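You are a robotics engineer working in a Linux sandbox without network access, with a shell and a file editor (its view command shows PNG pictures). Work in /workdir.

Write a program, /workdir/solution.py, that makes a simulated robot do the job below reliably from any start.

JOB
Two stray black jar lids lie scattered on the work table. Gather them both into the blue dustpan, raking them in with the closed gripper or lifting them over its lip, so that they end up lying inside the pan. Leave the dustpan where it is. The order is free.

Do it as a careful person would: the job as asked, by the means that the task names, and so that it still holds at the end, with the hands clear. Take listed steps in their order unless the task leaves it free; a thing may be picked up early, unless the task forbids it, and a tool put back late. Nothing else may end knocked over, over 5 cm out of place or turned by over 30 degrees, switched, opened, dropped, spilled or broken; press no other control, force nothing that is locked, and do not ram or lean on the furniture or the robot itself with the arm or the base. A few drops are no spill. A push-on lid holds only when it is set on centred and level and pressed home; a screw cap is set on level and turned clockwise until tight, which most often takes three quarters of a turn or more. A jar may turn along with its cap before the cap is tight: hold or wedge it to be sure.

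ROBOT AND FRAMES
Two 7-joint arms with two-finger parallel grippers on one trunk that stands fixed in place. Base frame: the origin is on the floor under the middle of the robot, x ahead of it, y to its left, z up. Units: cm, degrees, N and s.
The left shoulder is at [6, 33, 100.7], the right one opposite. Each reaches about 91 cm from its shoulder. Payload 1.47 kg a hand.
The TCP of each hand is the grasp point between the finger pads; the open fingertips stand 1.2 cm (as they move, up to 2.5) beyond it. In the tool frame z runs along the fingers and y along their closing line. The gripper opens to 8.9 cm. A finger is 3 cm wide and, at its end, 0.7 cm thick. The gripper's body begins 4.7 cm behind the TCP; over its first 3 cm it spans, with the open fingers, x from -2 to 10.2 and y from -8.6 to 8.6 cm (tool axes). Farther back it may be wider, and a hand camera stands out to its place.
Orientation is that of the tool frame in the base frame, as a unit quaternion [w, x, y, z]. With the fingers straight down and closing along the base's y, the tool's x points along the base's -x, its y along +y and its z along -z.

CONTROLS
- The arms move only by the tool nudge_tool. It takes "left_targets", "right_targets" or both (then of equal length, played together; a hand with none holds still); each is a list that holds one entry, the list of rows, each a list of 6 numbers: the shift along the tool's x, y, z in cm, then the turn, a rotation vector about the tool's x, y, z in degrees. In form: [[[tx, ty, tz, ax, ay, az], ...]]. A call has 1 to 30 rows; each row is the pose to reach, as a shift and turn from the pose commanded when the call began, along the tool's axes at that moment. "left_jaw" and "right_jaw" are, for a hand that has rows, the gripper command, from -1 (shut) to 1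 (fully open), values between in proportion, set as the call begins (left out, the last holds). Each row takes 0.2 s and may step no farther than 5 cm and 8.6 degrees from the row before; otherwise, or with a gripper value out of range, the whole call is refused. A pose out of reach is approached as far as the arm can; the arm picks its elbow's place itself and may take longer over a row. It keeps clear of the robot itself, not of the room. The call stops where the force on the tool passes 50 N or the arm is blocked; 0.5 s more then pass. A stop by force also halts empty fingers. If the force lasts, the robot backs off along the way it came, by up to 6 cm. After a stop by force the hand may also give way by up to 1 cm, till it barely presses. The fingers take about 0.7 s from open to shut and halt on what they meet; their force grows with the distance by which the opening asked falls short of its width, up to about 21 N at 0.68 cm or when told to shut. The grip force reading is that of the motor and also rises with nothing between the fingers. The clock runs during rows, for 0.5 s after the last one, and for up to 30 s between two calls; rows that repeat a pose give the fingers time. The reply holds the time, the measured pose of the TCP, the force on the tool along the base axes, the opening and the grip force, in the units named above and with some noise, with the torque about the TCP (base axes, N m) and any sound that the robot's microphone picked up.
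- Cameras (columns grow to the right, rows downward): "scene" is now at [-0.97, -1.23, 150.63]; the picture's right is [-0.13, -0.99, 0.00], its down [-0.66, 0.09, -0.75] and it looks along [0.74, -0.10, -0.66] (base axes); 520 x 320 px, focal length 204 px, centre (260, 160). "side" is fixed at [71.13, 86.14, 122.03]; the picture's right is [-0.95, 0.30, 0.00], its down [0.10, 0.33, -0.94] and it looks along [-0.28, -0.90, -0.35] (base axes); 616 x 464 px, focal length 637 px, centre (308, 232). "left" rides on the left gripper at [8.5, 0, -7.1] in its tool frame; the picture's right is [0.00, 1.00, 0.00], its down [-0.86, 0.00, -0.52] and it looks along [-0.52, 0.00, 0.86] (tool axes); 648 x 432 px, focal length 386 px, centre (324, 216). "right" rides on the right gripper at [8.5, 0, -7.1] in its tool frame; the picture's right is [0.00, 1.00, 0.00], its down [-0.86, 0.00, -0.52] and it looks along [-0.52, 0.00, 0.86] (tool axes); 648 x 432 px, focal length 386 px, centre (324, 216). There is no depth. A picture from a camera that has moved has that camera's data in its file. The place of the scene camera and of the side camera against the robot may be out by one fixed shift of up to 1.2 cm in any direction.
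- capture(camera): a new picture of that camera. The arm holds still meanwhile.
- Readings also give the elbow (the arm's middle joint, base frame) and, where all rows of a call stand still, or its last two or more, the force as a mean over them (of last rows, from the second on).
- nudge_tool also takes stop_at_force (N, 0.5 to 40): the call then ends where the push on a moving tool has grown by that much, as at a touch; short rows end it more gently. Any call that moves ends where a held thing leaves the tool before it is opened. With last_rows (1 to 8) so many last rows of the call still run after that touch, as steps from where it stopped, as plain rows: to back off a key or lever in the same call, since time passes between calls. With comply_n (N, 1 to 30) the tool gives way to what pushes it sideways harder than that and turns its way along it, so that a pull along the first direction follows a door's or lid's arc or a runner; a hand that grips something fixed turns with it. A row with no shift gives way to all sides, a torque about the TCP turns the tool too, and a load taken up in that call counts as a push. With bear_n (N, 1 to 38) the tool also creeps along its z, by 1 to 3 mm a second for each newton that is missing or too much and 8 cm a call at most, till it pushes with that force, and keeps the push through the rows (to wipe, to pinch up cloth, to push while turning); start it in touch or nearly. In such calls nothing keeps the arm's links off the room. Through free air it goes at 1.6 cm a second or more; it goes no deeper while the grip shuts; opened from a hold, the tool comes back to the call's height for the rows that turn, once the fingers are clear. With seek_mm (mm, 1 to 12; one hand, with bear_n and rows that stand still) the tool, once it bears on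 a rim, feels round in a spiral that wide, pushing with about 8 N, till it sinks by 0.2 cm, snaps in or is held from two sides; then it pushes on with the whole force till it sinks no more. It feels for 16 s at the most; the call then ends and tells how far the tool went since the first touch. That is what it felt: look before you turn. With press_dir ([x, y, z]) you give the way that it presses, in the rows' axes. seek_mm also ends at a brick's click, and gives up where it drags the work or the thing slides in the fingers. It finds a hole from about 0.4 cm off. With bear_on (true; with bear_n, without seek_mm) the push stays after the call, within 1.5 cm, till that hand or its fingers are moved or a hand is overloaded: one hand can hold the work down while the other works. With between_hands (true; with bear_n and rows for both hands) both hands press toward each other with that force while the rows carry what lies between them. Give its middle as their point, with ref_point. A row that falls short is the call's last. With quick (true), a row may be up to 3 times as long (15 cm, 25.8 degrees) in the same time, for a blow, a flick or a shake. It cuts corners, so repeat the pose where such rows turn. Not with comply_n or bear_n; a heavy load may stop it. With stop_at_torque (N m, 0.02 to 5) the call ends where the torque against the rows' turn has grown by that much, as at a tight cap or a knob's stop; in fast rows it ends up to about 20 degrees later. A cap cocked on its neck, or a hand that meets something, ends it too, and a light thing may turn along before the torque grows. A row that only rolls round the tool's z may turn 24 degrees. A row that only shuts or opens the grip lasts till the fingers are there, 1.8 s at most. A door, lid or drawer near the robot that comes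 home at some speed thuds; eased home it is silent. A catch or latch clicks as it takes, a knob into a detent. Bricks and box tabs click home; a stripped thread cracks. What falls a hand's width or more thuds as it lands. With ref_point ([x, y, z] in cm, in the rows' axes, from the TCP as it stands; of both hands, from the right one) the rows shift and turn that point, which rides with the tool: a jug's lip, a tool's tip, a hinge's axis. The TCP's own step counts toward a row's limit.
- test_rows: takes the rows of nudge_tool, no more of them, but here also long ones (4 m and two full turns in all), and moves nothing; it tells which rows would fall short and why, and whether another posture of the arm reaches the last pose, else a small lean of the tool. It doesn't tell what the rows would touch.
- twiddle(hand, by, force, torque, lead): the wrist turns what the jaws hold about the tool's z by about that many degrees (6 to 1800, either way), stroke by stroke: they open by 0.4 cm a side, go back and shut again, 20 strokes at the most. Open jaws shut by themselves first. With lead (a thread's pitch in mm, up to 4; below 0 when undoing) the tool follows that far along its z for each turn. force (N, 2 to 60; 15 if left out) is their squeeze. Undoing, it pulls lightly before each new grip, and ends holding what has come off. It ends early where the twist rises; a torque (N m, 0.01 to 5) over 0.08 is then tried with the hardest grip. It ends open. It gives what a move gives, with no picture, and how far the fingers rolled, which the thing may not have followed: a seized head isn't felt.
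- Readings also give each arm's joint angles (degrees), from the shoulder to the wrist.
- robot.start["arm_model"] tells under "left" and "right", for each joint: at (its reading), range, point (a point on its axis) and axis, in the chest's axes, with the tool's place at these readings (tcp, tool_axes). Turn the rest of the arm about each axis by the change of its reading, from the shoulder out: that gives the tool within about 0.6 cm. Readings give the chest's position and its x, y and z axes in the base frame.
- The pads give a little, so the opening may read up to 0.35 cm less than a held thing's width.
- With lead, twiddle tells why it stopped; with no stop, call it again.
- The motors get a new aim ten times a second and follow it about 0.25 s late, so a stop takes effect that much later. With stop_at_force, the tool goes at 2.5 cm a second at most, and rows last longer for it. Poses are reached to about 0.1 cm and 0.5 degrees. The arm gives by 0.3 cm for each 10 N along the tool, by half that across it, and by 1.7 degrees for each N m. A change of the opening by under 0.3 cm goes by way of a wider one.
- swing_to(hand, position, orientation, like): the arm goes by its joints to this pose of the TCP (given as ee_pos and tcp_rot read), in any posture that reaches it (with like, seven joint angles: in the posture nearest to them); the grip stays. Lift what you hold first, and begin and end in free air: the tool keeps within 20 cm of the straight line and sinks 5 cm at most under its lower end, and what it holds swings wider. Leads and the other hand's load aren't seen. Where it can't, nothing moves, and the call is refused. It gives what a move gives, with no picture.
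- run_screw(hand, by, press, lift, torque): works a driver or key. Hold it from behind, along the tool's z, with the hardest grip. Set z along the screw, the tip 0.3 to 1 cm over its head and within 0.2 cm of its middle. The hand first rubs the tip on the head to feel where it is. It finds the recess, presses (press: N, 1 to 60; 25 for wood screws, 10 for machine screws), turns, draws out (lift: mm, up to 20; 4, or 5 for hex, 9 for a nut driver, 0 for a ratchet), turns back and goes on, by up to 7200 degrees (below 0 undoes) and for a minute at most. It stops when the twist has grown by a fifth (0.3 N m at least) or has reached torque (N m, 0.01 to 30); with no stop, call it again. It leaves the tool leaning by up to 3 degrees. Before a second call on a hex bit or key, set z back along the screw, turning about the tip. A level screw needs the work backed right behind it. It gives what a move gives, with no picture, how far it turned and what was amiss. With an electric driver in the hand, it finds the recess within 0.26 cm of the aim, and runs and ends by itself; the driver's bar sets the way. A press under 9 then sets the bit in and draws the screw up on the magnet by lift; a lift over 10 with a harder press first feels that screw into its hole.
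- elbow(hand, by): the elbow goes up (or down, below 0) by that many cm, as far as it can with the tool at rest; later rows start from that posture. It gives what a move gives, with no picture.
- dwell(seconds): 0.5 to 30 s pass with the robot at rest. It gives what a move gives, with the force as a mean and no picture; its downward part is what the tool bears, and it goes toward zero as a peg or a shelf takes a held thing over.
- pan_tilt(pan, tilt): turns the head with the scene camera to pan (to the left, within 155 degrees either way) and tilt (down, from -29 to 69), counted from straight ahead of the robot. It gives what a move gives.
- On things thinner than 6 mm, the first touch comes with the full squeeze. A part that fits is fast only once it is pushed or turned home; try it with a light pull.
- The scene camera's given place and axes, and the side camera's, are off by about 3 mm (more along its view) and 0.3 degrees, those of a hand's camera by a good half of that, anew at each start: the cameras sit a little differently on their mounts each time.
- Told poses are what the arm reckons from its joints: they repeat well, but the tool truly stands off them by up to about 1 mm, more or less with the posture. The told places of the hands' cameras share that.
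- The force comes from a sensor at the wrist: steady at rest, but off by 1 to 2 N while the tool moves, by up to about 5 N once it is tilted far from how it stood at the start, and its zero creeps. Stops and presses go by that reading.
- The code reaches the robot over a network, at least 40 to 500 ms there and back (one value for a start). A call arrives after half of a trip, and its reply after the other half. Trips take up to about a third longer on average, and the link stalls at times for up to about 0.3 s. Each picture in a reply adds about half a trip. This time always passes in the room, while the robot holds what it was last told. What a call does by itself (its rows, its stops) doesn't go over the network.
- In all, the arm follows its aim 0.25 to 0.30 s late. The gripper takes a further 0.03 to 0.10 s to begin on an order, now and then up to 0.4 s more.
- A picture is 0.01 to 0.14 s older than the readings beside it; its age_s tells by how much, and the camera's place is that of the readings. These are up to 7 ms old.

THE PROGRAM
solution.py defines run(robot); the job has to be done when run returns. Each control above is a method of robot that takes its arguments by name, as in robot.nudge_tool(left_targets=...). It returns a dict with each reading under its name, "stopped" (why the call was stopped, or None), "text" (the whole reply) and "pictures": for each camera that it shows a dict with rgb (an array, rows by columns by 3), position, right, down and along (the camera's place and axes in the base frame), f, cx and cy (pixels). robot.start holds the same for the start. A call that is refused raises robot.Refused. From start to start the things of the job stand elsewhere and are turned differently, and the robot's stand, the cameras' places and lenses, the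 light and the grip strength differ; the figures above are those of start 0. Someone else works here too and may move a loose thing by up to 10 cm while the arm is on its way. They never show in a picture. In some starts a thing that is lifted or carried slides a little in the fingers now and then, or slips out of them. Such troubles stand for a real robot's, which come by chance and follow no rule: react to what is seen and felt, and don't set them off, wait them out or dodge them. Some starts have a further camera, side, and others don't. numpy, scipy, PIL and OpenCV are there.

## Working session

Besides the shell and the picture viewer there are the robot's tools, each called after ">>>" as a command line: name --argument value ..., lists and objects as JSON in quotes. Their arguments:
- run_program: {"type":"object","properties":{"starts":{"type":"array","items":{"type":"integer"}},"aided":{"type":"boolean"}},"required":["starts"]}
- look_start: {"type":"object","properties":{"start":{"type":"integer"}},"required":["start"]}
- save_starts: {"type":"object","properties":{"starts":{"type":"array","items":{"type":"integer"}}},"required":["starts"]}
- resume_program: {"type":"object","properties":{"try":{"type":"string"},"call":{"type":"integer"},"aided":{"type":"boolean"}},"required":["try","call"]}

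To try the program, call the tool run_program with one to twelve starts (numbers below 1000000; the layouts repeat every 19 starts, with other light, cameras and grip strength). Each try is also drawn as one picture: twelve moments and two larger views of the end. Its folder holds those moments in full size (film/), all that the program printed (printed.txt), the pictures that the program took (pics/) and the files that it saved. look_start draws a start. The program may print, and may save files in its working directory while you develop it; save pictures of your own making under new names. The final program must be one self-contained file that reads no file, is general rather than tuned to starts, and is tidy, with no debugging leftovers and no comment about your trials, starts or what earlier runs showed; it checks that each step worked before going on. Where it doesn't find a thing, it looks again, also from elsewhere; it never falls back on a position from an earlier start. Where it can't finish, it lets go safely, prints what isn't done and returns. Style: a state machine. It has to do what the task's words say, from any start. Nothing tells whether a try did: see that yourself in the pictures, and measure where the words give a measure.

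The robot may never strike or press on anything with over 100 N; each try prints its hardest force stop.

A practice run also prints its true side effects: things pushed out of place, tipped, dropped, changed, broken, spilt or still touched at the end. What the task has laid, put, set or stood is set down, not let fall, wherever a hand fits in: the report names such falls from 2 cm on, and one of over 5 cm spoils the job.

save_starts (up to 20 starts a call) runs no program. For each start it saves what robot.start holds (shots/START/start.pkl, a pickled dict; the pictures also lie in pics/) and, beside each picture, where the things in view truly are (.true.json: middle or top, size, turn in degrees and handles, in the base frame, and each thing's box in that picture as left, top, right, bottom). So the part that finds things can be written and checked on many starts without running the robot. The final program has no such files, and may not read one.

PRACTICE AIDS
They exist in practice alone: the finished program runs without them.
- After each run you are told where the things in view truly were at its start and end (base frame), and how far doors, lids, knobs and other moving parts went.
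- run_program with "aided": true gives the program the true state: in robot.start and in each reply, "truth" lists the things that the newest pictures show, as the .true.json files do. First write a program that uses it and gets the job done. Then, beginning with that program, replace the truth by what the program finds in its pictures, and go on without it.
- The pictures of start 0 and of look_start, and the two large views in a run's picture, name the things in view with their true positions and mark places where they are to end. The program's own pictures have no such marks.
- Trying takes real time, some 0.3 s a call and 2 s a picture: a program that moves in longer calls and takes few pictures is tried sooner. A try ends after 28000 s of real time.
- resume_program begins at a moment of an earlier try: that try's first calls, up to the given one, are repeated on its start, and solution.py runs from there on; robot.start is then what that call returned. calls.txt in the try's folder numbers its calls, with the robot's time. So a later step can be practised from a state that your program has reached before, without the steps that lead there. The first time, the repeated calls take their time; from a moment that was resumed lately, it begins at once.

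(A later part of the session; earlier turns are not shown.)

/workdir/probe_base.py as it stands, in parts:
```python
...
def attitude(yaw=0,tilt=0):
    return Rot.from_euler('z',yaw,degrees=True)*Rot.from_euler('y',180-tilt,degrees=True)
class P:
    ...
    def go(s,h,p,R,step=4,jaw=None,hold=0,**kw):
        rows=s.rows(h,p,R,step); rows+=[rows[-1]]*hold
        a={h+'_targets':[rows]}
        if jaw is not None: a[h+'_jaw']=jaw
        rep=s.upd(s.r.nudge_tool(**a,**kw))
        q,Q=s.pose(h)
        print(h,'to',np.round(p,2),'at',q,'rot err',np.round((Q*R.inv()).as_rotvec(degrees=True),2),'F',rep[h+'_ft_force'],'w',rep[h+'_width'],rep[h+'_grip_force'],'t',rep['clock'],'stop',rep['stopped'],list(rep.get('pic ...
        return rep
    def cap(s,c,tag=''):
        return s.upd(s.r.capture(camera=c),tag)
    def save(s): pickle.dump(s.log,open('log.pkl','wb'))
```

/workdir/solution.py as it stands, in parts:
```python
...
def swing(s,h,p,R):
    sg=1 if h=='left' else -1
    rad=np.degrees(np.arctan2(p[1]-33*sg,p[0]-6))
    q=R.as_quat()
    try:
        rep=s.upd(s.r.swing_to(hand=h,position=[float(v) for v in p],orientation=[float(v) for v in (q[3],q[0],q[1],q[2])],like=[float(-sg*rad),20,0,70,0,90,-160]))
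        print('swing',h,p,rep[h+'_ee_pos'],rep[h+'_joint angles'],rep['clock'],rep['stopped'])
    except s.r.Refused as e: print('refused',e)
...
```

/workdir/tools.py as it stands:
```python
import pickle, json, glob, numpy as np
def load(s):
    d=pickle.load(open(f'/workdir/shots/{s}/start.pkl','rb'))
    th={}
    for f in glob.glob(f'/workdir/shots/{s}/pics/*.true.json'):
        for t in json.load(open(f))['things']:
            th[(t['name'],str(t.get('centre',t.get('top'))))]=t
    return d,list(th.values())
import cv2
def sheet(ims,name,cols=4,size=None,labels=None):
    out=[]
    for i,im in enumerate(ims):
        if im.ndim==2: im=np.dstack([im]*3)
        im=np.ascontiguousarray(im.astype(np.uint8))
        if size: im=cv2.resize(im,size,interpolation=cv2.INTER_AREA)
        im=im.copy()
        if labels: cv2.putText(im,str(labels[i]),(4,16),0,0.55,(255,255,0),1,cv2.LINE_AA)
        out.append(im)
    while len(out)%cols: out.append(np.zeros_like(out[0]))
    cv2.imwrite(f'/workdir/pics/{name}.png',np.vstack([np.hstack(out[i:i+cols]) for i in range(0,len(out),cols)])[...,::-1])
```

```bash
cd /workdir; mkdir -p src; cat > src/a_head.py <<'E'
"""Lift two black jar lids into the blue dustpan.

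The hand cameras find the table, the dustpan and the lids. A lid is pinched by its rim,
carried as low as the way allows and set down by touch. Where no arm reaches both the lid
and the pan, one arm sets the lid down on bare table for the other to take on.

Units are cm, degrees and N; places are in the base frame unless said otherwise.
"""
import itertools
from dataclasses import dataclass
from enum import Enum, auto

import cv2
import numpy as np
from scipy import ndimage
from scipy.spatial.transform import Rotation

SIDES = {"left": 1, "right": -1}
UP = np.array([0.0, 0.0, 1.0])

LID_COUNT = 2
LID_RADIUS = 2.8
LID_FACE_RADIUS = 2.7
LID_HEIGHT = 1.0

# The dustpan in its own frame: origin under the middle of its floor, x toward the lip.
PAN_FLOOR = 0.4
PAN_HALF_WIDTH = 12.2
PAN_BACK, PAN_SHOULDER, PAN_BLUE_END, PAN_LIP = -8.1, 0.0, 8.9, 13.3
PAN_WALL = 5.4
PAN_HANDLE_END, PAN_HANDLE_RADIUS = -20.8, 1.2
PAN_INSIDE = np.array([7.1, 10.1])

FULL_OPENING = 8.9
PICK_OPENING = 7.8
RELEASE_OPENING = 7.0
TOUCH_FORCE = 3.0


# ---------------------------------------------------------------- shapes

def turn(yaw):
    return Rotation.from_euler("z", yaw, degrees=True)


def tip_length(opening):
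    """How far the fingertips stand beyond the TCP; they swing forward as they shut."""
    link, spread = 5.5, 3.55
    across = spread - (FULL_OPENING - opening) / 2
    return 1.2 + np.sqrt(link ** 2 - across ** 2) - np.sqrt(link ** 2 - spread ** 2)


def finger_boxes(opening):
    """Boxes (lowest corner, highest corner) round the fingers, in the tool frame."""
    tip, half = tip_length(opening), opening / 2
    boxes = []
    for width, thickness, front, back in ((1.6, 1.1, 0.0, 2.0), (1.7, 1.8, 2.0, 4.5),
                                          (2.0, 4.2, 4.5, 8.0)):
        for low, high in ((half, half + thickness), (-half - thickness, -half)):
            boxes.append([(-width, low, tip - back), (width, high, tip - front)])
    return np.array(boxes)


def pan_parts():
    """The corners of the convex blue parts of the dustpan: floor, walls and handle."""
    sides = (PAN_HALF_WIDTH, -PAN_HALF_WIDTH)
    profile = ((PAN_BACK, 0), (PAN_BACK, PAN_WALL), (PAN_SHOULDER, PAN_WALL),
               (PAN_LIP - 1, 0.7), (PAN_LIP - 1, 0))
    parts = [[(x, y, PAN_FLOOR) for x in (PAN_BACK, PAN_BLUE_END) for y in sides],
             [(PAN_BACK, y, z) for y in sides for z in (0, PAN_WALL)],
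             [(x, y, z + dz) for x, z in ((PAN_BACK, 4.2), (PAN_HANDLE_END, 5.5))
              for y in (-1.0, 1.0) for dz in (-0.6, 0.6)]]
    parts += [[(x, y, z) for x, z in profile] for y in sides]
    return [np.array(part, float) for part in parts]


PAN_PARTS = pan_parts()


@dataclass
class Pan:
    origin: np.ndarray
    yaw: float

    def to_base(self, points):
        return turn(self.yaw).apply(points) + self.origin

    def to_own(self, points):
        return turn(-self.yaw).apply(points - self.origin)

E
cat > src/b_vision.py <<'E'

# ---------------------------------------------------------------- vision

class Grid:
    """A level raster; rows run along the base's x, columns along its y."""

    def __init__(self, low, high, cell):
        self.low, self.cell = np.asarray(low, float), cell
        self.xy = np.stack(np.meshgrid(np.arange(low[0], high[0], cell),
                                       np.arange(low[1], high[1], cell), indexing="ij"), -1)

    def points(self, z):
        return np.dstack([self.xy, np.full(self.xy.shape[:2], z)])


WORK_AREA = ((30.0, -65.0), (100.0, 65.0))


class View:
    """A hand camera's picture, white-balanced on the grey fingers, which are masked out."""

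    def __init__(self, picture, tcp, rotation, opening):
        self.eye = np.asarray(picture["position"], float)
        self.axes = np.array([picture["right"], picture["down"], picture["along"]], float)
        self.focal = picture["f"]
        self.centre = np.array([picture["cx"], picture["cy"]]) - 0.5
        self.rgb = picture["rgb"].astype(np.float32)
        fingers = [tcp + rotation.apply(list(itertools.product(*zip(low - 0.3, high + 0.3))))
                   for low, high in finger_boxes(opening)]
        self.clear = 1 - self.silhouette(fingers)
        pads = [(x, y, tip_length(opening) - z) for x in np.linspace(-0.6, 0.8, 8)
                for y in (-opening / 2, opening / 2) for z in np.linspace(1.8, 3.2, 8)]
        grey = np.median(self.sample(self.rgb, (tcp + rotation.apply(pads))[None])[0], axis=0) + 1
        self.rgb *= np.clip(grey.mean() / grey, 0.8, 1.25)
        self.glare = picture["rgb"].min(axis=2) > 185

    def project(self, points):
        seen = (points - self.eye) @ self.axes.T
        return self.centre + self.focal * seen[..., :2] / np.maximum(seen[..., 2:], 0.5)

    def sample(self, image, points):
        """The image's values at a 2-D array of places; zero outside the picture."""
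        return cv2.remap(image, self.project(points).astype(np.float32), None, cv2.INTER_LINEAR)

    def silhouette(self, convex_parts):
        mask = np.zeros(self.rgb.shape[:2], np.uint8)
        for corners in convex_parts:
            hull = cv2.convexHull(np.round(16 * self.project(corners)).astype(np.int32))
            cv2.fillConvexPoly(mask, hull, 1, shift=4)
        return mask

    def tones(self, cell, z):
        """Log colours, smoothed to suit sampling every `cell` cm at height z."""
        pixels = cell * self.focal / (self.eye[2] - z)
        return np.log(cv2.GaussianBlur(self.rgb, (0, 0), max(0.6, 0.4 * pixels)) + 15)

    def blue_votes(self):
        """+1 where the picture is blue, -1 where it is not, 0 where it can't tell."""
        red, green, blue = cv2.split(np.log(cv2.GaussianBlur(self.rgb, (0, 0), 1.0) + 12))
        is_blue = blue - (red + green) / 2 > 0.13
        return np.where(is_blue, 1, np.where(self.glare, 0, -1)).astype(np.float32) * self.clear


def flatness(first, second, grid, z):
    """Local correlation of two views laid on the plane at z; NaN where one doesn't see it."""
    def blur(image, size):
        return cv2.GaussianBlur(image, (0, 0), size / grid.cell)

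    points = grid.points(z)
    textures, seen = [], 1.0
    for view in (first, second):
        plan = view.sample(view.tones(grid.cell, z)[..., 0], points)
        textures.append(plan - blur(plan, 0.8))
        seen = seen * view.sample(view.clear, points)
    a, b = textures
    match = blur(a * b, 1.0) / np.sqrt((blur(a * a, 1.0) + 1e-4) * (blur(b * b, 1.0) + 1e-4))
    return np.where(blur(seen, 0.8) > 0.98, match, np.nan)


def find_table(first, second):
    """The height at which the two views show the most texture in common, or None."""
    grid = Grid(*WORK_AREA, 0.4)

    def area(z):
        return np.sum(flatness(first, second, grid, z) > 0.75) * grid.cell ** 2

    eye = min(first.eye[2], second.eye[2])
    rough = max(np.arange(eye - 60, eye - 20, 1.0), key=area)
    height = max(rough + np.arange(-0.6, 0.7, 0.15), key=area)
    return float(height) if area(height) > 100 else None


def find_pan(views, table):
    """Fit the dustpan's outline to what is blue in the views; None if it doesn't fit."""
    votes = [view.blue_votes() for view in views]
    grid = Grid(*WORK_AREA, 0.5)
    blue = sum(view.sample(vote, grid.points(table + 2)) for view, vote in zip(views, votes)) > 0
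    labels, count = ndimage.label(ndimage.binary_opening(blue, iterations=3))
    if not count:
        return None
    middle = grid.xy[labels == 1 + np.argmax(np.bincount(labels.ravel())[1:])].mean(axis=0)

    def placed(pose):
        return Pan(np.array([pose[0], pose[1], table]), pose[2])

    def score(pose):
        parts = [placed(pose).to_base(part) for part in PAN_PARTS]
        return sum(vote[view.silhouette(parts) > 0].sum() for view, vote in zip(views, votes))

    def climb(pose, steps):
        best = score(pose)
        for step in steps:
            improved = True
            while improved:
                improved = False
                for change in step * np.vstack([np.diag([1, 1, 4]), -np.diag([1, 1, 4])]):
                    value = score(pose + change)
                    if value > best:
                        pose, best, improved = pose + change, value, True
        return pose

    rough = [climb(np.append(middle, yaw), (2.0, 1.0)) for yaw in range(0, 360, 45)]
    pan = placed(climb(max(rough, key=score), (0.5, 0.25, 0.12)))
    return pan if any(shows_pan(view, pan) for view in views) else None


def pan_overlap(view, pan):
    votes = view.blue_votes()
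    outline = view.silhouette([pan.to_base(part) for part in PAN_PARTS]) > 0
    around = view.silhouette([pan.to_base(list(itertools.product((-26, 19), (-19, 19), (0, 6))))]) > 0
    agreed = np.sum(outline & (votes > 0))
    disputed = np.sum(outline & (votes < 0)) + np.sum(around & ~outline & (votes > 0))
    return agreed / (agreed + disputed + 500)


def shows_pan(view, pan):
    return pan_overlap(view, pan) > 0.7


def ring_peaks(view, tones, grid, z):
    """The places round which edges run in a circle of a lid's size, best first."""
    points = grid.points(z)
    plan = view.sample(tones, points)
    seen = cv2.erode(view.sample(view.clear, points), np.ones((5, 5), np.uint8))
    gx, gy = (cv2.Sobel(plan, cv2.CV_32F, *order) / (8 * grid.cell) for order in ((0, 1), (1, 0)))
    xx, yy, xy = (gx * gx).mean(2), (gy * gy).mean(2), (gx * gy).mean(2)
    weight = seen / (xx + yy + 0.1)
    span = int(3.4 / grid.cell)
    dx, dy = np.mgrid[-span:span + 1, -span:span + 1] * grid.cell
    radius, angle = np.hypot(dx, dy), np.arctan2(dy, dx)
    ring = np.exp(-0.5 * ((radius - LID_RADIUS) / 0.15) ** 2)
    ring /= ring.sum()
    face = (radius < 2.2) / np.sum(radius < 2.2)
    score = (cv2.filter2D((xx - yy) * weight, -1, ring * np.cos(2 * angle))
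             + cv2.filter2D(2 * xy * weight, -1, ring * np.sin(2 * angle))
             - 0.5 * cv2.filter2D((xx + yy) * weight, -1, face))
    peaks = (score == ndimage.maximum_filter(score, span)) & (score > 0.1)
    return points[peaks][np.argsort(-score[peaks])[:8]]


def measure_lid(view, tones, guess, debug=None):
    """Fit a circle to the edge of a smooth grey face near `guess`.

    Gives its centre and its apparent radius in the level plane of the guess, or None.
    """
    angles = np.linspace(0, 2 * np.pi, 72, endpoint=False)
    rays = np.stack([np.cos(angles), np.sin(angles), 0 * angles], -1)
    radii = np.arange(0, 3.8, 0.04)
    terms = np.column_stack([rays[:, :2], np.ones(len(rays))])
    centre, radius = guess.copy(), LID_FACE_RADIUS
    for slack in (0.5, 0.3):
        points = centre + rays[:, None] * radii[:, None]
        polar = view.sample(tones, points)
        seen = view.sample(view.clear, points)[:, radii < radius + slack].all(axis=1)
        if seen.mean() < 0.6:
            return None
        slope = np.linalg.norm(ndimage.gaussian_filter1d(polar, 1.0, axis=1, order=1), axis=2)
        crest = (slope == ndimage.maximum_filter1d(slope, 5, axis=1)) * slope
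        crest *= np.abs(radii - radius) < slack
        edge = radii[np.argmax(crest > 0.4 * crest.max(axis=1, keepdims=True), axis=1)]
        fit = np.array([0, 0, np.median(edge[seen])])
        for spread in (0.3, 0.15, 0.08, 0.08):
            trust = seen / (1 + ((edge - terms @ fit) / spread) ** 2)
            fit = np.linalg.lstsq(terms * trust[:, None], edge * trust, rcond=None)[0]
        centre[:2] += fit[:2]
        radius = fit[2]
    roundness = np.mean(np.abs(edge - terms @ fit)[seen] < 0.1)
    inner = (radii > 0.3) & (radii < 2.1)
    face = polar[seen][:, inner].reshape(-1, 3)
    x, y, _ = (points[seen][:, inner] - centre).reshape(-1, 3).T
    shading = np.column_stack([x ** i * y ** j for i in range(3) for j in range(3 - i)])
    roughness = np.std(face - shading @ np.linalg.lstsq(shading, face, rcond=None)[0])
    tint = np.ptp(face.mean(axis=0))
    if debug is not None:
        debug.append((centre, radius, roundness, roughness, tint, face.mean(), seen.mean()))
    if roundness > 0.7 and roughness < 0.05 and tint < 0.25 and abs(radius - LID_FACE_RADIUS) < 0.45:
        return centre, radius
    return None
E
cat > data.py <<'E'
from tools import *
from scipy.spatial.transform import Rotation
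def mk(S,pic,read,h):
    q=read[h+'_tcp_rot']
    return S.View(pic,np.array(read[h+'_ee_pos']),Rotation.from_quat(q[1:]+q[:1]),read[h+'_width'])
def logs(pat='runs/00[23]_*'):
    for f in sorted(glob.glob(pat+'/log.pkl')):
        yield f.split('/')[1],[l for l in pickle.load(open(f,'rb')) if l['cam'] in('left','right')]
E
cat src/a_head.py src/b_vision.py > vis.py
cat > t2.py <<'E'
from data import *
import vis as S,time
for name,L in logs():
    v=[mk(S,l['pic'],l['read'],l['cam']) for l in L[:2]]
    t=time.time(); z=S.find_table(*v); t1=time.time(); pan=S.find_pan(v,z); t2=time.time()
    T=[t for t in L[0]['truth'] if t['name']=='dustpan' and 'top' in t][0]
    print(name,round(z,2),(pan.origin[:2]-T['top'][:2]).round(2),round((pan.yaw-T['yaw']+180)%360-180,1),[round(S.pan_overlap(a,pan),2) for a in v],round(t1-t,1),round(t2-t1,1))
E
python3 t2.py
cat > t3.py <<'E'
from data import *
import vis as S,time,sys
items=[]
for name,L in logs():
    items+=[(name+' '+l['cam']+' '+l['tag'],l['tag'],mk(S,l['pic'],l['read'],l['cam']),l['truth']) for l in L if l['tag'] not in('grip','lift')]
for s in range(20):
    d,th=load(s)
    items+=[(f'{s} {h}','start',mk(S,d['pictures'][h],d,h),th) for h in('left','right')]
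pos={};neg=[]
t0=time.time()
for name,tag,v,truth in items:
    lids=[np.array(t['centre'])+[0,0,.5] for t in truth if t['name']=='jar lid']
    g=S.Grid(*S.WORK_AREA,0.125); tones=v.tones(0.125,83)
    found=set()
    for p in S.ring_peaks(v,tones,g,83):
        dbg=[]; r=S.measure_lid(v,tones,p,dbg)
        if not dbg: continue
        c=dbg[0][0]; ds=[np.linalg.norm((c-l)[:2]) for l in lids]; k=int(np.argmin(ds))
        if ds[k]<1.5:
            found.add(k); pos.setdefault(tag,[]).append([ds[k],*dbg[0][1:]])
            if r is None: print('rejected',name,np.round(dbg[0][1:],3))
        else:
            neg.append((name,c.round(1),np.round(dbg[0][1:],3)))
            if r is not None: print('FALSE',neg[-1])
    for k,l in enumerate(lids):
        a=np.linspace(0,6.28,40); vis=v.sample(v.clear,(l+3.2*np.stack([np.cos(a),np.sin(a),0*a],-1))[None]).mean()
        if k not in found and vis>0.7: print('missed',name,l,vis)
print((time.time()-t0)/len(items))
np.set_printoptions(suppress=True,precision=3,linewidth=200)
print('err radius round rough tint level seen')
for t,a in pos.items():
    a=np.array(a); print(t,len(a),'\n min',a.min(0),'\n med',np.median(a,0),'\n max',a.max(0))
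print(len(neg))
for n in sorted(neg,key=lambda n:-n[2][1])[:5]: print(n)
for n in sorted([n for n in neg if n[2][2]<0.06],key=lambda n:-n[2][1])[:8]: print(n)
E
python3 t3.py
```

```text
002_start1 82.12 [-0.18 -0.04] 0.0 [np.float64(0.95), np.float64(0.91)] 1.5 0.3
003_start0 82.12 [-0.03 -0.19] 0.0 [np.float64(0.96), np.float64(0.28)] 1.3 0.2
003_start11 81.86 [ 0.01 -0.06] 0.5 [np.float64(0.95), np.float64(0.96)] 1.0 0.2
003_start12 81.33 [-0.07  0.03] 0.0 [np.float64(0.95), np.float64(0.94)] 1.3 0.2
003_start13 82.01 [-0.36 -0.07] 0.0 [np.float64(0.94), np.float64(0.9)] 1.0 0.2
003_start14 82.1 [-0.31 -0.19] 0.5 [np.float64(0.93), np.float64(0.95)] 1.1 0.3
003_start17 82.17 [-0.17 -0.16] 0.0 [np.float64(0.95), np.float64(0.87)] 0.9 0.2
003_start2 82.03 [-0.12 -0.1 ] 0.0 [np.float64(0.94), np.float64(0.91)] 1.3 0.3
003_start3 81.68 [-0.21  0.09] -0.5 [np.float64(0.94), np.float64(0.75)] 1.1 0.3
003_start4 81.81 [-0.07 -0.47] -0.5 [np.float64(0.94), np.float64(0.9)] 1.3 0.3
003_start5 81.72 [-0.33  0.26] 0.0 [np.float64(0.95), np.float64(0.94)] 0.9 0.3
003_start6 81.97 [-0.11  0.04] -0.0 [np.float64(0.94), np.float64(0.79)] 1.0 0.2
003_start9 82.62 [-0.32 -0.17] 0.0 [np.float64(0.93), np.float64(0.93)] 1.3 0.3
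rejected 002_start1 left check [2.763 0.694 0.011 0.108 4.824 1.   ]
FALSE ('003_start0 right hover', array([ 98.3, -11.8,  83. ]), array([2.708, 0.806, 0.04 , 0.159, 5.087, 1.   ]))
rejected 003_start11 right hover [2.695 0.681 0.008 0.102 4.712 1.   ]
FALSE ('003_start3 left survey', array([ 84.9, -22.5,  83. ]), array([2.683, 0.734, 0.049, 0.17 , 4.744, 0.889]))
FALSE ('003_start3 right park', array([ 88.5, -27.8,  83. ]), array([2.849, 0.736, 0.045, 0.194, 4.892, 0.736]))
FALSE ('003_start4 right park', array([ 92.7, -28.4,  83. ]), array([2.578, 0.731, 0.031, 0.209, 4.911, 0.722]))
FALSE ('8 right', array([ 84.7, -23.7,  83. ]), array([2.663, 0.764, 0.041, 0.197, 4.765, 1.   ]))
FALSE ('9 right', array([ 89.2, -23.4,  83. ]), array([2.704, 0.796, 0.007, 0.176, 4.713, 0.681]))
FALSE ('14 right', array([ 89.8, -28.7,  83. ]), array([2.796, 0.711, 0.006, 0.171, 4.801, 0.625]))
FALSE ('15 right', array([ 84.8, -18.7,  83. ]), array([2.829, 0.736, 0.049, 0.181, 4.715, 1.   ]))
0.23777048330049258
err radius round rough tint level seen
survey 51 
 min [0.066 2.656 0.708 0.003 0.074 4.331 0.611] 
 med [0.247 2.756 0.875 0.006 0.101 4.763 1.   ] 
 max [0.72  2.803 1.    0.013 0.132 5.105 1.   ]
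hover 36 
 min [0.072 2.658 0.681 0.002 0.072 4.475 0.625] 
 med [0.199 2.712 0.972 0.005 0.108 4.839 1.   ] 
 max [0.439 2.804 1.    0.011 0.148 5.187 1.   ]
low 26 
 min [0.075 2.56  0.847 0.003 0.055 4.661 1.   ] 
 med [0.196 2.683 0.931 0.004 0.106 5.023 1.   ] 
 max [0.564 2.766 1.    0.007 0.151 5.232 1.   ]
touch 1 
 min [0.245 2.775 0.875 0.008 0.109 5.052 1.   ] 
 med [0.245 2.775 0.875 0.008 0.109 5.052 1.   ] 
 max [0.245 2.775 0.875 0.008 0.109 5.052 1.   ]
released 1 
 min [0.218 2.755 0.875 0.006 0.094 4.925 1.   ] 
 med [0.218 2.755 0.875 0.006 0.094 4.925 1.   ] 
 max [0.218 2.755 0.875 0.006 0.094 4.925 1.   ]
overpan 1 
 min [0.24  2.843 0.889 0.008 0.021 4.765 1.   ] 
 med [0.24  2.843 0.889 0.008 0.021 4.765 1.   ] 
 max [0.24  2.843 0.889 0.008 0.021 4.765 1.   ]
above 1 
 min [0.16  2.798 0.819 0.01  0.066 4.675 1.   ] 
 med [0.16  2.798 0.819 0.01  0.066 4.675 1.   ] 
 max [0.16  2.798 0.819 0.01  0.066 4.675 1.   ]
check 1 
 min [0.103 2.763 0.694 0.011 0.108 4.824 1.   ] 
 med [0.103 2.763 0.694 0.011 0.108 4.824 1.   ] 
 max [0.103 2.763 0.694 0.011 0.108 4.824 1.   ]
park 20 
 min [0.048 2.708 0.764 0.003 0.1   4.385 1.   ] 
 med [0.249 2.746 0.924 0.006 0.132 4.704 1.   ] 
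 max [0.842 2.774 1.    0.014 0.147 5.032 1.   ]
start 44 
 min [0.028 2.683 0.708 0.002 0.053 4.734 0.667] 
 med [0.249 2.75  0.917 0.005 0.085 5.174 1.   ] 
 max [0.99  2.822 1.    0.01  0.104 5.502 1.   ]
572
('003_start12 right hover', array([ 91.2, -14.6,  83. ]), array([2.739, 0.903, 0.104, 0.032, 4.882, 1.   ]))
('003_start5 right hover', array([ 91.1, -14.5,  83. ]), array([2.751, 0.903, 0.103, 0.02 , 4.798, 1.   ]))
('003_start9 right hover', array([ 95.9, -14.2,  83. ]), array([2.774, 0.903, 0.124, 0.028, 4.626, 1.   ]))
('003_start0 right hover', array([92.7, -6.3, 83. ]), array([2.722, 0.889, 0.053, 0.27 , 5.206, 1.   ]))
('003_start17 right hover', array([90.8, -9.3, 83. ]), array([2.719, 0.875, 0.131, 0.02 , 4.8  , 1.   ]))
('003_start0 right hover', array([92.7, -6.3, 83. ]), array([2.722, 0.889, 0.053, 0.27 , 5.206, 1.   ]))
('003_start12 right hover', array([ 97.7, -11.6,  83. ]), array([2.724, 0.861, 0.054, 0.286, 5.241, 1.   ]))
('003_start2 right hover', array([ 97. , -16.4,  83. ]), array([2.672, 0.819, 0.055, 0.287, 5.157, 1.   ]))
('003_start0 right hover', array([ 98.3, -11.8,  83. ]), array([2.708, 0.806, 0.04 , 0.159, 5.087, 1.   ]))
('003_start17 right hover', array([97.2, -6.4, 83. ]), array([2.712, 0.806, 0.055, 0.293, 5.173, 1.   ]))
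('003_start5 right hover', array([ 97.7, -11.5,  83. ]), array([2.759, 0.806, 0.054, 0.257, 5.138, 1.   ]))
('9 right', array([ 89.2, -23.4,  83. ]), array([2.704, 0.796, 0.007, 0.176, 4.713, 0.681]))
('003_start6 right hover', array([ 93. , -11.3,  83. ]), array([2.786, 0.792, 0.057, 0.281, 4.87 , 1.   ]))
```

```bash
cd /workdir; sed -n '/^def swing/,/refused/p' solution.py >> probe_base.py; cp probe_base.py solution.py; cat >> solution.py <<'E'
def run(robot):
    import io,contextlib
    s=P(robot)
    buf=io.StringIO()
    with contextlib.redirect_stdout(buf):
        swing(s,'left',[50,40,120],attitude(20)); swing(s,'right',[57,-16,115],attitude())
        R=attitude(0,0)
        s.go('right',[57,-7,90],R,jaw=0.7); s.go('right',[57,-7,84.35],R,step=1); s.go('right',[57,-7,84.35],R,jaw=-1)
        s.go('right',[60,-7,108],R)
        s.go('right',[64,-4,108],attitude(20,50))
        s.go('right',[60,8,108],attitude(60,105)); s.cap('side','under')
        s.go('right',[57,22,101],attitude(60,110)); s.cap('side','under')
        s.go('right',[57,22,101],attitude(60,110),jaw=1,hold=3); s.cap('side','under')
        s.go('right',[60,0,112],attitude(40,90))
        swing(s,'right',[57,-16,115],attitude());swing(s,'left',[57,16,115],attitude())
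        s.cap('left','survey');s.cap('right','survey')
    open('out.txt','w').write(buf.getvalue())
    s.save()
E
```

```text
(no output)
```

>>> run_program --starts '[0]' --aided true

```text
start 0: the program ran to its end; ended at 31 s after 18 calls; force stops 0; side effects: spare jar/cap was dropped, not set down; picture: runs/004_start0/film.png
truly, at the start (base frame, cm): jar lid middle [57.0, -7.0, 82.5], turned -90.0 degrees; dustpan top [58.0, 29.5, 82.5], turned -86.0 degrees; jar lid middle [68.0, -13.0, 82.5], turned -90.0 degrees; dustpan middle [57.7, 33.3, 85.2], turned -86.0 degrees
truly, at the end (base frame, cm): jar lid middle [55.5, 18.3, 83.0], turned -20.0 degrees; dustpan top [58.0, 29.5, 82.5], turned -86.0 degrees; jar lid middle [68.0, -13.0, 82.5], turned -90.0 degrees; dustpan middle [57.7, 33.3, 85.2], turned -86.0 degrees; pigment jar middle [80.1, -10.2, 84.3], turned -35.0 degrees; pigment jar middle [81.0, -18.7, 84.3], turned 85.0 degrees; pigment jar middle [84.4, -14.0, 84.3], turned -70.0 degrees; pigment jar middle [84.8, -22.9, 84.3], turned 170.0 degrees; pigment jar middle [85.2, -7.9, 84.3], turned -170.0 degrees; pigment jar middle [88.0, -18.3, 84.3], turned -110.0 degrees
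truly, parts that move: lid drawer slides from 0 (shut) to 360 (open) mm: 0 at the start, 0 to 0 on the way, 0 at the end
```

```bash
cd /workdir; python3 -c "
from tools import *
L=pickle.load(open('runs/004_start0/log.pkl','rb'))
sheet([l['pic']['rgb'] for l in L][:4],'a',2,(616,440),[l['cam']+' '+l['tag'] for l in L])
print([t for t in L[3]['truth'] if t['name']=='jar lid'])
"
```

```text
[{'name': 'jar lid', 'centre': [55.5, 18.3, 83.0], 'size': [5.6, 5.6, 1.0], 'yaw': -20.0, 'tilt': 171, 'foot_top_z': [81.9, 84.1]}, {'name': 'jar lid', 'centre': [68.0, -13.0, 82.5], 'size': [5.6, 5.6, 1.0], 'yaw': -90.0, 'tilt': 0, 'foot_top_z': [82.0, 83.0]}]
```

View /workdir/pics/a.png

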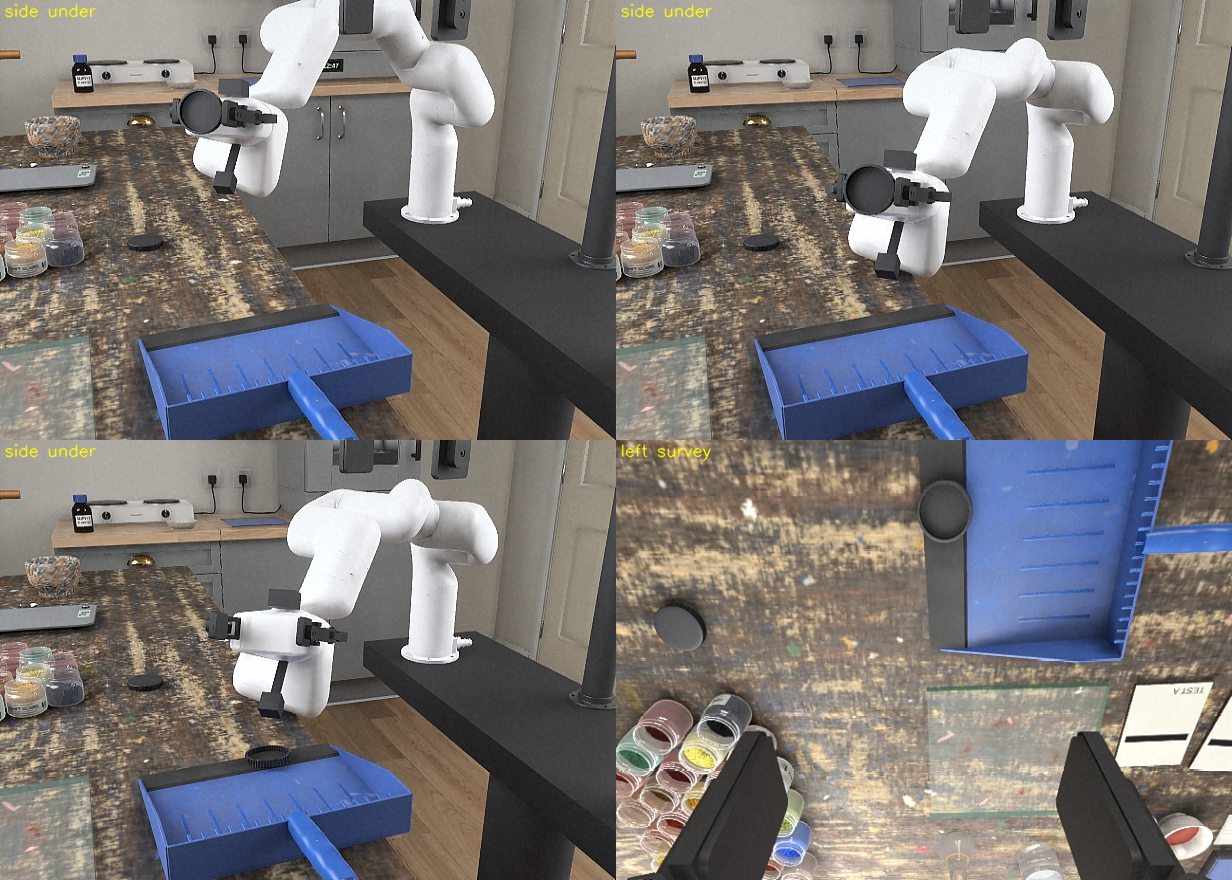

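```bash
cd /workdir; python3 - <<'E'
s=open('src/b_vision.py').read()
a=s.index("    roundness = np.mean"); 
s=s[:a]+'''    roundness = np.mean(np.abs(edge - terms @ fit)[seen] < 0.13)
    # Judge the part that shows the flat face whichever way up the lid lies.
    sunk = centre + (view.eye - centre) * LID_HEIGHT / (view.eye[2] - centre[2])
    inner = (seen[:, None] & (radii > 0.3) & (radii < 2.1)
             & (np.linalg.norm((points - sunk)[..., :2], axis=2) < 2.2))
    if inner.sum() < 300:
        return None
    face = polar[inner]
    x, y, _ = (points[inner] - centre).T
    shading = np.column_stack([x ** i * y ** j for i in range(3) for j in range(3 - i)])
    roughness = np.std(face - shading @ np.linalg.lstsq(shading, face, rcond=None)[0])
    red, green, blue = face.mean(axis=0)
    toward = (view.eye - centre)[:2]
    facing = rays[rays[:, :2] @ toward > 0.6 * np.linalg.norm(toward)]
    wall = np.median(view.sample(tones, (centre + LID_RADIUS * facing - UP * LID_HEIGHT / 2)[None]))
    if debug is not None:
        debug.append((centre, radius, roundness, roughness, blue - red, green - red, face.mean(), wall - view.grey, wall - face.mean(), seen.mean()))
    if roundness > 0.6 and roughness < 0.03 and -0.05 < blue - red < 0.22 and abs(radius - LID_FACE_RADIUS) < 0.45:
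        return centre, radius
    return None
'''
s=s.replace("        self.glare =","        self.grey = np.log(grey.mean() + 15)\n        self.glare =")
open('src/b_vision.py','w').write(s)
E
cat src/a_head.py src/b_vision.py > vis.py; sed -i "s/00\[23\]/00[234]/" data.py
sed -i "s/err radius round rough tint level seen/err radius round rough b-r g-r level wall-grey wall-face seen/; s/if r is None: print('rejected'/if r is None or '004' in name: print('rejected'/; s/pos.setdefault(tag,/pos.setdefault(tag if tag in('start','survey','hover','low') else 'other',/; s/n\[2\]\[2\]<0.06\]/n[2][2]<0.045]/; s/^pos={}/np.set_printoptions(suppress=True,precision=3,linewidth=200);pos={}/; /^for n in sorted(neg/d; s/\[:8\]/[:14]/" t3.py; python3 t3.py
```

```text
FALSE ('003_start0 left survey', array([78. , 46.3, 83. ]), array([ 2.474,  0.639,  0.005,  0.026,  0.029,  5.516,  0.236, -1.089,  1.   ]))
FALSE ('003_start0 left park', array([81.9, 59.2, 83. ]), array([ 2.598,  0.66 ,  0.005,  0.013,  0.027,  5.492,  1.286, -0.009,  0.736]))
FALSE ('003_start0 left park', array([81.1, 51.7, 83. ]), array([2.508, 0.653, 0.005, 0.015, 0.029, 5.509, 1.313, 0.001, 1.   ]))
FALSE ('003_start0 right park', array([ 96.3, -51.5,  83. ]), array([ 2.523,  0.681,  0.003,  0.141,  0.063,  5.153,  1.194, -0.02 ,  1.   ]))
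FALSE ('003_start11 left park', array([92.1, 59.4, 83. ]), array([2.601, 0.681, 0.002, 0.018, 0.026, 5.324, 1.336, 0.001, 1.   ]))
FALSE ('003_start11 right park', array([ 89.1, -56.4,  83. ]), array([ 2.352,  0.653,  0.007,  0.13 ,  0.054,  5.145,  0.057, -1.101,  1.   ]))
FALSE ('003_start11 right park', array([ 93.8, -28.1,  83. ]), array([ 2.686,  0.711,  0.009,  0.218,  0.209,  4.924,  0.329, -0.608,  0.625]))
FALSE ('003_start12 left survey', array([82.8, 53.9, 83. ]), array([ 2.597,  0.625,  0.002, -0.027,  0.003,  5.469,  0.366, -1.028,  1.   ]))
FALSE ('003_start12 left survey', array([57.3,  8.8, 83. ]), array([ 2.355,  0.667,  0.025,  0.048,  0.026,  4.465,  0.358, -0.033,  1.   ]))
FALSE ('003_start12 right survey', array([ 84.1, -56.3,  83. ]), array([ 2.494,  0.611,  0.005,  0.098,  0.039,  5.298, -0.289, -1.266,  1.   ]))
FALSE ('003_start12 left park', array([86., 54., 83.]), array([ 2.578,  0.639,  0.003, -0.008,  0.003,  5.369,  1.333,  0.005,  1.   ]))
FALSE ('003_start12 left park', array([86.4, 58.9, 83. ]), array([ 2.489,  0.681,  0.003, -0.009,  0.002,  5.367,  1.329,  0.004,  1.   ]))
FALSE ('003_start12 left park', array([82.8, 54.3, 83. ]), array([ 2.597,  0.625,  0.003, -0.009,  0.004,  5.378,  0.301, -1.035,  1.   ]))
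FALSE ('003_start12 left park', array([85.1, 46.5, 83. ]), array([ 2.505,  0.653,  0.003, -0.006,  0.004,  5.394,  1.357,  0.005,  1.   ]))
FALSE ('003_start13 left survey', array([80.3, 13.3, 83. ]), array([ 2.449,  0.667,  0.026,  0.077,  0.033,  4.818,  0.561, -0.041,  1.   ]))
FALSE ('003_start13 left park', array([91.3, 59.3, 83. ]), array([ 2.594,  0.611,  0.003,  0.029,  0.024,  5.479,  1.295, -0.018,  1.   ]))
FALSE ('003_start13 left park', array([87.2, 46.7, 83. ]), array([ 2.538,  0.653,  0.003,  0.032,  0.024,  5.497,  0.418, -0.913,  1.   ]))
FALSE ('003_start13 left park', array([90.4, 51.9, 83. ]), array([2.53 , 0.667, 0.003, 0.031, 0.024, 5.491, 1.33 , 0.005, 1.   ]))
FALSE ('003_start13 left park', array([90.8, 46.9, 83. ]), array([ 2.547,  0.639,  0.003,  0.032,  0.024,  5.505,  1.335, -0.004,  1.   ]))
FALSE ('003_start14 left survey', array([62.2,  3.8, 83. ]), array([2.41 , 0.611, 0.013, 0.093, 0.041, 4.603, 0.497, 0.118, 1.   ]))
FALSE ('003_start14 left park', array([87.3, 36.6, 83. ]), array([ 2.555,  0.611,  0.003,  0.031,  0.025,  5.456,  0.441, -0.919,  1.   ]))
FALSE ('003_start14 left park', array([90.4, 41.6, 83. ]), array([2.64 , 0.694, 0.002, 0.03 , 0.026, 5.464, 1.369, 0.   , 1.   ]))
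FALSE ('003_start14 left park', array([88.1, 49.5, 83. ]), array([ 2.639,  0.611,  0.002,  0.026,  0.024,  5.433,  0.255, -1.083,  1.   ]))
FALSE ('003_start14 right park', array([ 88.8, -61. ,  83. ]), array([ 2.744,  0.615,  0.014,  0.131,  0.062,  5.089, -0.007, -1.126,  0.903]))
FALSE ('003_start17 left survey', array([57.4, 13.5, 83. ]), array([ 2.346,  0.75 ,  0.026,  0.06 ,  0.028,  4.51 ,  0.153, -0.106,  1.   ]))
FALSE ('003_start17 left park', array([86.1, 51.8, 83. ]), array([ 2.591,  0.653,  0.005,  0.003, -0.002,  5.507,  1.299, -0.003,  1.   ]))
FALSE ('003_start2 left survey', array([83. , 49.1, 83. ]), array([ 2.522,  0.724,  0.002,  0.014,  0.036,  5.442,  0.362, -1.023,  0.806]))
FALSE ('003_start2 left park', array([86.8, 54.2, 83. ]), array([ 2.521,  0.667,  0.003,  0.015,  0.018,  5.297,  1.382, -0.004,  1.   ]))
FALSE ('003_start2 left park', array([85.6, 41.7, 83. ]), array([ 2.508,  0.694,  0.002,  0.015,  0.017,  5.329,  1.417, -0.   ,  1.   ]))
FALSE ('003_start2 right park', array([ 83.7, -60.4,  83. ]), array([ 2.582,  0.655,  0.004,  0.107,  0.049,  5.144,  0.034, -1.116,  0.764]))
FALSE ('003_start3 left survey', array([83., 54., 83.]), array([ 2.53 ,  0.639,  0.003, -0.016,  0.015,  5.434,  0.303, -1.025,  1.   ]))
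FALSE ('003_start3 left park', array([82.4, 41.8, 83. ]), array([ 2.48 ,  0.653,  0.004, -0.014,  0.011,  5.323,  0.295, -0.994,  1.   ]))
FALSE ('003_start4 left park', array([90.8, 46.5, 83. ]), array([2.603, 0.653, 0.004, 0.031, 0.029, 5.419, 1.305, 0.008, 1.   ]))
FALSE ('003_start4 left park', array([98.1, 58.6, 83. ]), array([ 2.681,  0.611,  0.004,  0.029,  0.029,  5.418,  0.267, -1.028,  1.   ]))
FALSE ('003_start4 right park', array([ 92.7, -28.4,  83. ]), array([ 2.578,  0.769,  0.019,  0.21 ,  0.184,  4.893,  0.36 , -0.592,  0.722]))
FALSE ('003_start5 left survey', array([57.2,  9. , 83. ]), array([2.366, 0.694, 0.024, 0.069, 0.032, 4.62 , 0.358, 0.024, 1.   ]))
FALSE ('003_start5 left park', array([86.4, 54.7, 83. ]), array([ 2.552,  0.653,  0.003,  0.036,  0.029,  5.448,  1.281, -0.023,  1.   ]))
FALSE ('003_start5 left park', array([83.1, 54.9, 83. ]), array([ 2.613,  0.667,  0.003,  0.034,  0.028,  5.447,  0.279, -1.023,  1.   ]))
FALSE ('003_start6 left survey', array([82.1, 54.6, 83. ]), array([ 2.517,  0.778,  0.002,  0.022,  0.024,  5.382,  0.455, -0.833,  1.   ]))
FALSE ('003_start6 left survey', array([78.7, 54.8, 83. ]), array([ 2.492,  0.667,  0.002,  0.023,  0.025,  5.377,  0.24 , -1.042,  0.75 ]))
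FALSE ('003_start6 left park', array([77.6, 41.7, 83. ]), array([ 2.464,  0.611,  0.004,  0.039,  0.033,  5.3  ,  0.395, -0.964,  1.   ]))
FALSE ('003_start6 left park', array([80.9, 46.9, 83. ]), array([2.505, 0.694, 0.002, 0.04 , 0.033, 5.312, 1.373, 0.001, 1.   ]))
FALSE ('003_start6 right park', array([ 96.1, -56.8,  83. ]), array([ 2.647,  0.681,  0.004,  0.132,  0.048,  4.872,  1.145, -0.022,  1.   ]))
FALSE ('003_start9 left survey', array([80.9, 26. , 83. ]), array([ 2.639,  0.625,  0.012,  0.094,  0.047,  4.72 ,  0.432, -0.02 ,  1.   ]))
FALSE ('003_start9 left survey', array([62.1, 28.8, 83. ]), array([2.504, 0.625, 0.013, 0.085, 0.043, 4.564, 0.475, 0.18 , 1.   ]))
FALSE ('003_start9 left park', array([98.6, 59. , 83. ]), array([ 2.663,  0.625,  0.002,  0.002,  0.019,  5.561, -0.279, -1.613,  1.   ]))
FALSE ('003_start9 right park', array([ 97.5, -56.1,  83. ]), array([ 2.311,  0.611,  0.005,  0.128,  0.047,  5.02 ,  1.144, -0.019,  1.   ]))
rejected 004_start0 left survey [ 2.5    0.903  0.039  0.084  0.03   4.509  0.01  -0.267  1.   ]
rejected 004_start0 left survey [ 2.755  0.875  0.01   0.096  0.036  4.703 -0.437 -0.909  1.   ]
FALSE ('004_start0 left survey', array([77.9, 46.3, 83. ]), array([ 2.471,  0.611,  0.005,  0.023,  0.027,  5.56 ,  0.261, -1.067,  1.   ]))
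FALSE ('004_start0 left survey', array([81.1, 51.5, 83. ]), array([2.474, 0.681, 0.004, 0.023, 0.027, 5.562, 1.336, 0.006, 1.   ]))
rejected 004_start0 right survey [ 2.724  1.     0.004  0.097  0.031  4.851 -0.357 -1.     1.   ]
FALSE ('0 left', array([49.3, 17.4, 83. ]), array([2.417, 0.681, 0.021, 0.051, 0.031, 4.659, 0.531, 0.013, 1.   ]))
FALSE ('1 left', array([60.9, 12.2, 83. ]), array([ 2.421,  0.681,  0.024,  0.048,  0.028,  4.811,  0.567, -0.033,  1.   ]))
FALSE ('3 left', array([82.9, 20.5, 83. ]), array([ 2.492,  0.681,  0.021, -0.018,  0.011,  5.041,  0.664, -0.363,  0.653]))
FALSE ('5 left', array([57. ,  8.8, 83. ]), array([ 2.436,  0.625,  0.027,  0.037,  0.016,  4.77 ,  0.453, -0.037,  1.   ]))
FALSE ('10 left', array([52.4,  8.4, 83. ]), array([ 2.38 ,  0.611,  0.026,  0.021,  0.016,  4.6  ,  0.445, -0.096,  1.   ]))
FALSE ('11 left', array([56.8,  8.4, 83. ]), array([ 2.488,  0.625,  0.018,  0.014,  0.017,  4.743,  0.534, -0.012,  1.   ]))
FALSE ('12 left', array([56.7,  8.6, 83. ]), array([ 2.383,  0.653,  0.026,  0.02 ,  0.017,  4.658,  0.515, -0.018,  1.   ]))
FALSE ('12 left', array([74.8,  8.6, 83. ]), array([ 2.442,  0.639,  0.023,  0.028,  0.019,  4.782,  0.638, -0.019,  1.   ]))
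FALSE ('13 left', array([61.8, 15.6, 83. ]), array([ 2.463,  0.625,  0.003,  0.114,  0.092,  5.537,  0.526, -0.597,  1.   ]))
FALSE ('13 left', array([70.4, 16.9, 83. ]), array([ 2.357,  0.681,  0.002,  0.003,  0.031,  5.59 ,  1.169, -0.008,  1.   ]))
FALSE ('16 right', array([57.2, 13.5, 83. ]), array([2.521, 0.645, 0.009, 0.065, 0.022, 4.651, 0.477, 0.027, 0.861]))
FALSE ('17 left', array([58.2, 18.5, 83. ]), array([ 2.457,  0.639,  0.005,  0.166,  0.105,  5.453,  0.561, -0.527,  1.   ]))
FALSE ('17 left', array([57.2, 13.5, 83. ]), array([ 2.337,  0.653,  0.022,  0.023,  0.02 ,  4.959,  0.5  , -0.094,  1.   ]))
FALSE ('17 left', array([75.8, 13.4, 83. ]), array([ 2.51 ,  0.653,  0.018,  0.026,  0.024,  5.151,  0.759, -0.026,  1.   ]))
FALSE ('18 left', array([83.4, 32.5, 83. ]), array([ 2.693,  0.66 ,  0.025, -0.028,  0.026,  5.172,  0.602, -0.397,  0.694]))
0.22253724416097007
err radius round rough b-r g-r level wall-grey wall-face seen
survey 54 
 min [ 0.066  2.5    0.792  0.003  0.074  0.021  4.33  -0.596 -1.22   0.611] 
 med [ 0.245  2.755  0.917  0.006  0.101  0.037  4.753 -0.354 -0.857  1.   ] 
 max [ 0.72   2.803  1.     0.039  0.132  0.055  5.103  0.01  -0.267  1.   ]
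hover 36 
 min [ 0.072  2.658  0.764  0.002  0.073  0.029  4.47  -0.444 -1.473  0.625] 
 med [ 0.199  2.712  1.     0.005  0.107  0.042  4.833 -0.305 -1.063  1.   ] 
 max [ 0.439  2.804  1.     0.011  0.149  0.055  5.18   0.128 -0.507  1.   ]
low 26 
 min [ 0.075  2.56   0.903  0.003  0.056  0.019  4.65  -0.416 -1.443  1.   ] 
 med [ 0.196  2.683  0.993  0.004  0.106  0.042  5.011 -0.24  -1.193  1.   ] 
 max [ 0.564  2.766  1.     0.007  0.152  0.064  5.22  -0.076 -0.958  1.   ]
other 25 
 min [ 0.048  2.708  0.778  0.003  0.021  0.005  4.385 -0.453 -1.341  1.   ] 
 med [ 0.237  2.75   0.958  0.007  0.129  0.043  4.76  -0.263 -1.098  1.   ] 
 max [ 0.842  2.843  1.     0.014  0.147  0.069  5.029 -0.122 -0.631  1.   ]
start 44 
 min [ 0.028  2.683  0.75   0.002  0.053  0.021  4.733 -0.448 -1.485  0.667] 
 med [ 0.249  2.75   0.965  0.004  0.085  0.036  5.171 -0.336 -1.311  1.   ] 
 max [ 0.99   2.822  1.     0.01   0.104  0.051  5.5   -0.17  -0.911  1.   ]
583
('003_start0 right hover', array([92.7, -6.3, 83. ]), array([ 2.722,  0.903,  0.035, -0.518, -0.175,  5.133,  1.003,  0.085,  1.   ]))
('003_start0 right hover', array([ 98.3, -11.8,  83. ]), array([ 2.708,  0.875,  0.033, -0.159, -0.092,  5.   ,  0.712, -0.074,  1.   ]))
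('003_start12 right hover', array([ 97.7, -11.6,  83. ]), array([ 2.724,  0.875,  0.035, -0.538, -0.182,  5.163,  0.955,  0.079,  1.   ]))
('003_start2 right hover', array([ 97. , -16.4,  83. ]), array([ 2.672,  0.875,  0.041, -0.528, -0.179,  5.099,  0.952,  0.044,  1.   ]))
('003_start5 right hover', array([ 97.7, -11.5,  83. ]), array([ 2.759,  0.861,  0.041, -0.517, -0.169,  5.053,  1.039,  0.098,  1.   ]))
('003_start6 right hover', array([ 98.7, -16.8,  83. ]), array([ 2.737,  0.861,  0.038, -0.172, -0.101,  4.634,  0.64 , -0.079,  1.   ]))
('9 right', array([ 89.2, -23.4,  83. ]), array([ 2.704,  0.857,  0.006, -0.146, -0.177,  4.718,  0.372, -0.246,  0.681]))
('003_start17 right hover', array([97.2, -6.4, 83. ]), array([ 2.712,  0.847,  0.043, -0.538, -0.175,  5.099,  0.989,  0.07 ,  1.   ]))
('15 right', array([ 84.8, -18.7,  83. ]), array([ 2.829,  0.847,  0.007, -0.158, -0.183,  4.694,  0.294, -0.3  ,  1.   ]))
('14 right', array([ 89.8, -28.7,  83. ]), array([ 2.796,  0.844,  0.006, -0.145, -0.172,  4.807,  0.396, -0.223,  0.625]))
('003_start12 left survey', array([ 84.7, -22.2,  83. ]), array([ 2.664,  0.821,  0.014, -0.179, -0.183,  4.634,  0.174, -0.386,  0.931]))
('003_start6 right hover', array([ 80.2, -23.4,  83. ]), array([ 2.737,  0.811,  0.008, -0.138, -0.179,  4.397,  0.065, -0.416,  0.736]))
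('003_start17 right hover', array([ 84.8, -18.2,  83. ]), array([ 2.66 ,  0.81 ,  0.01 , -0.141, -0.169,  4.672,  0.02 , -0.473,  0.806]))
('003_start5 left survey', array([ 85. , -22.4,  83. ]), array([ 2.653,  0.807,  0.013, -0.144, -0.168,  4.817,  0.171, -0.361,  0.792]))
```

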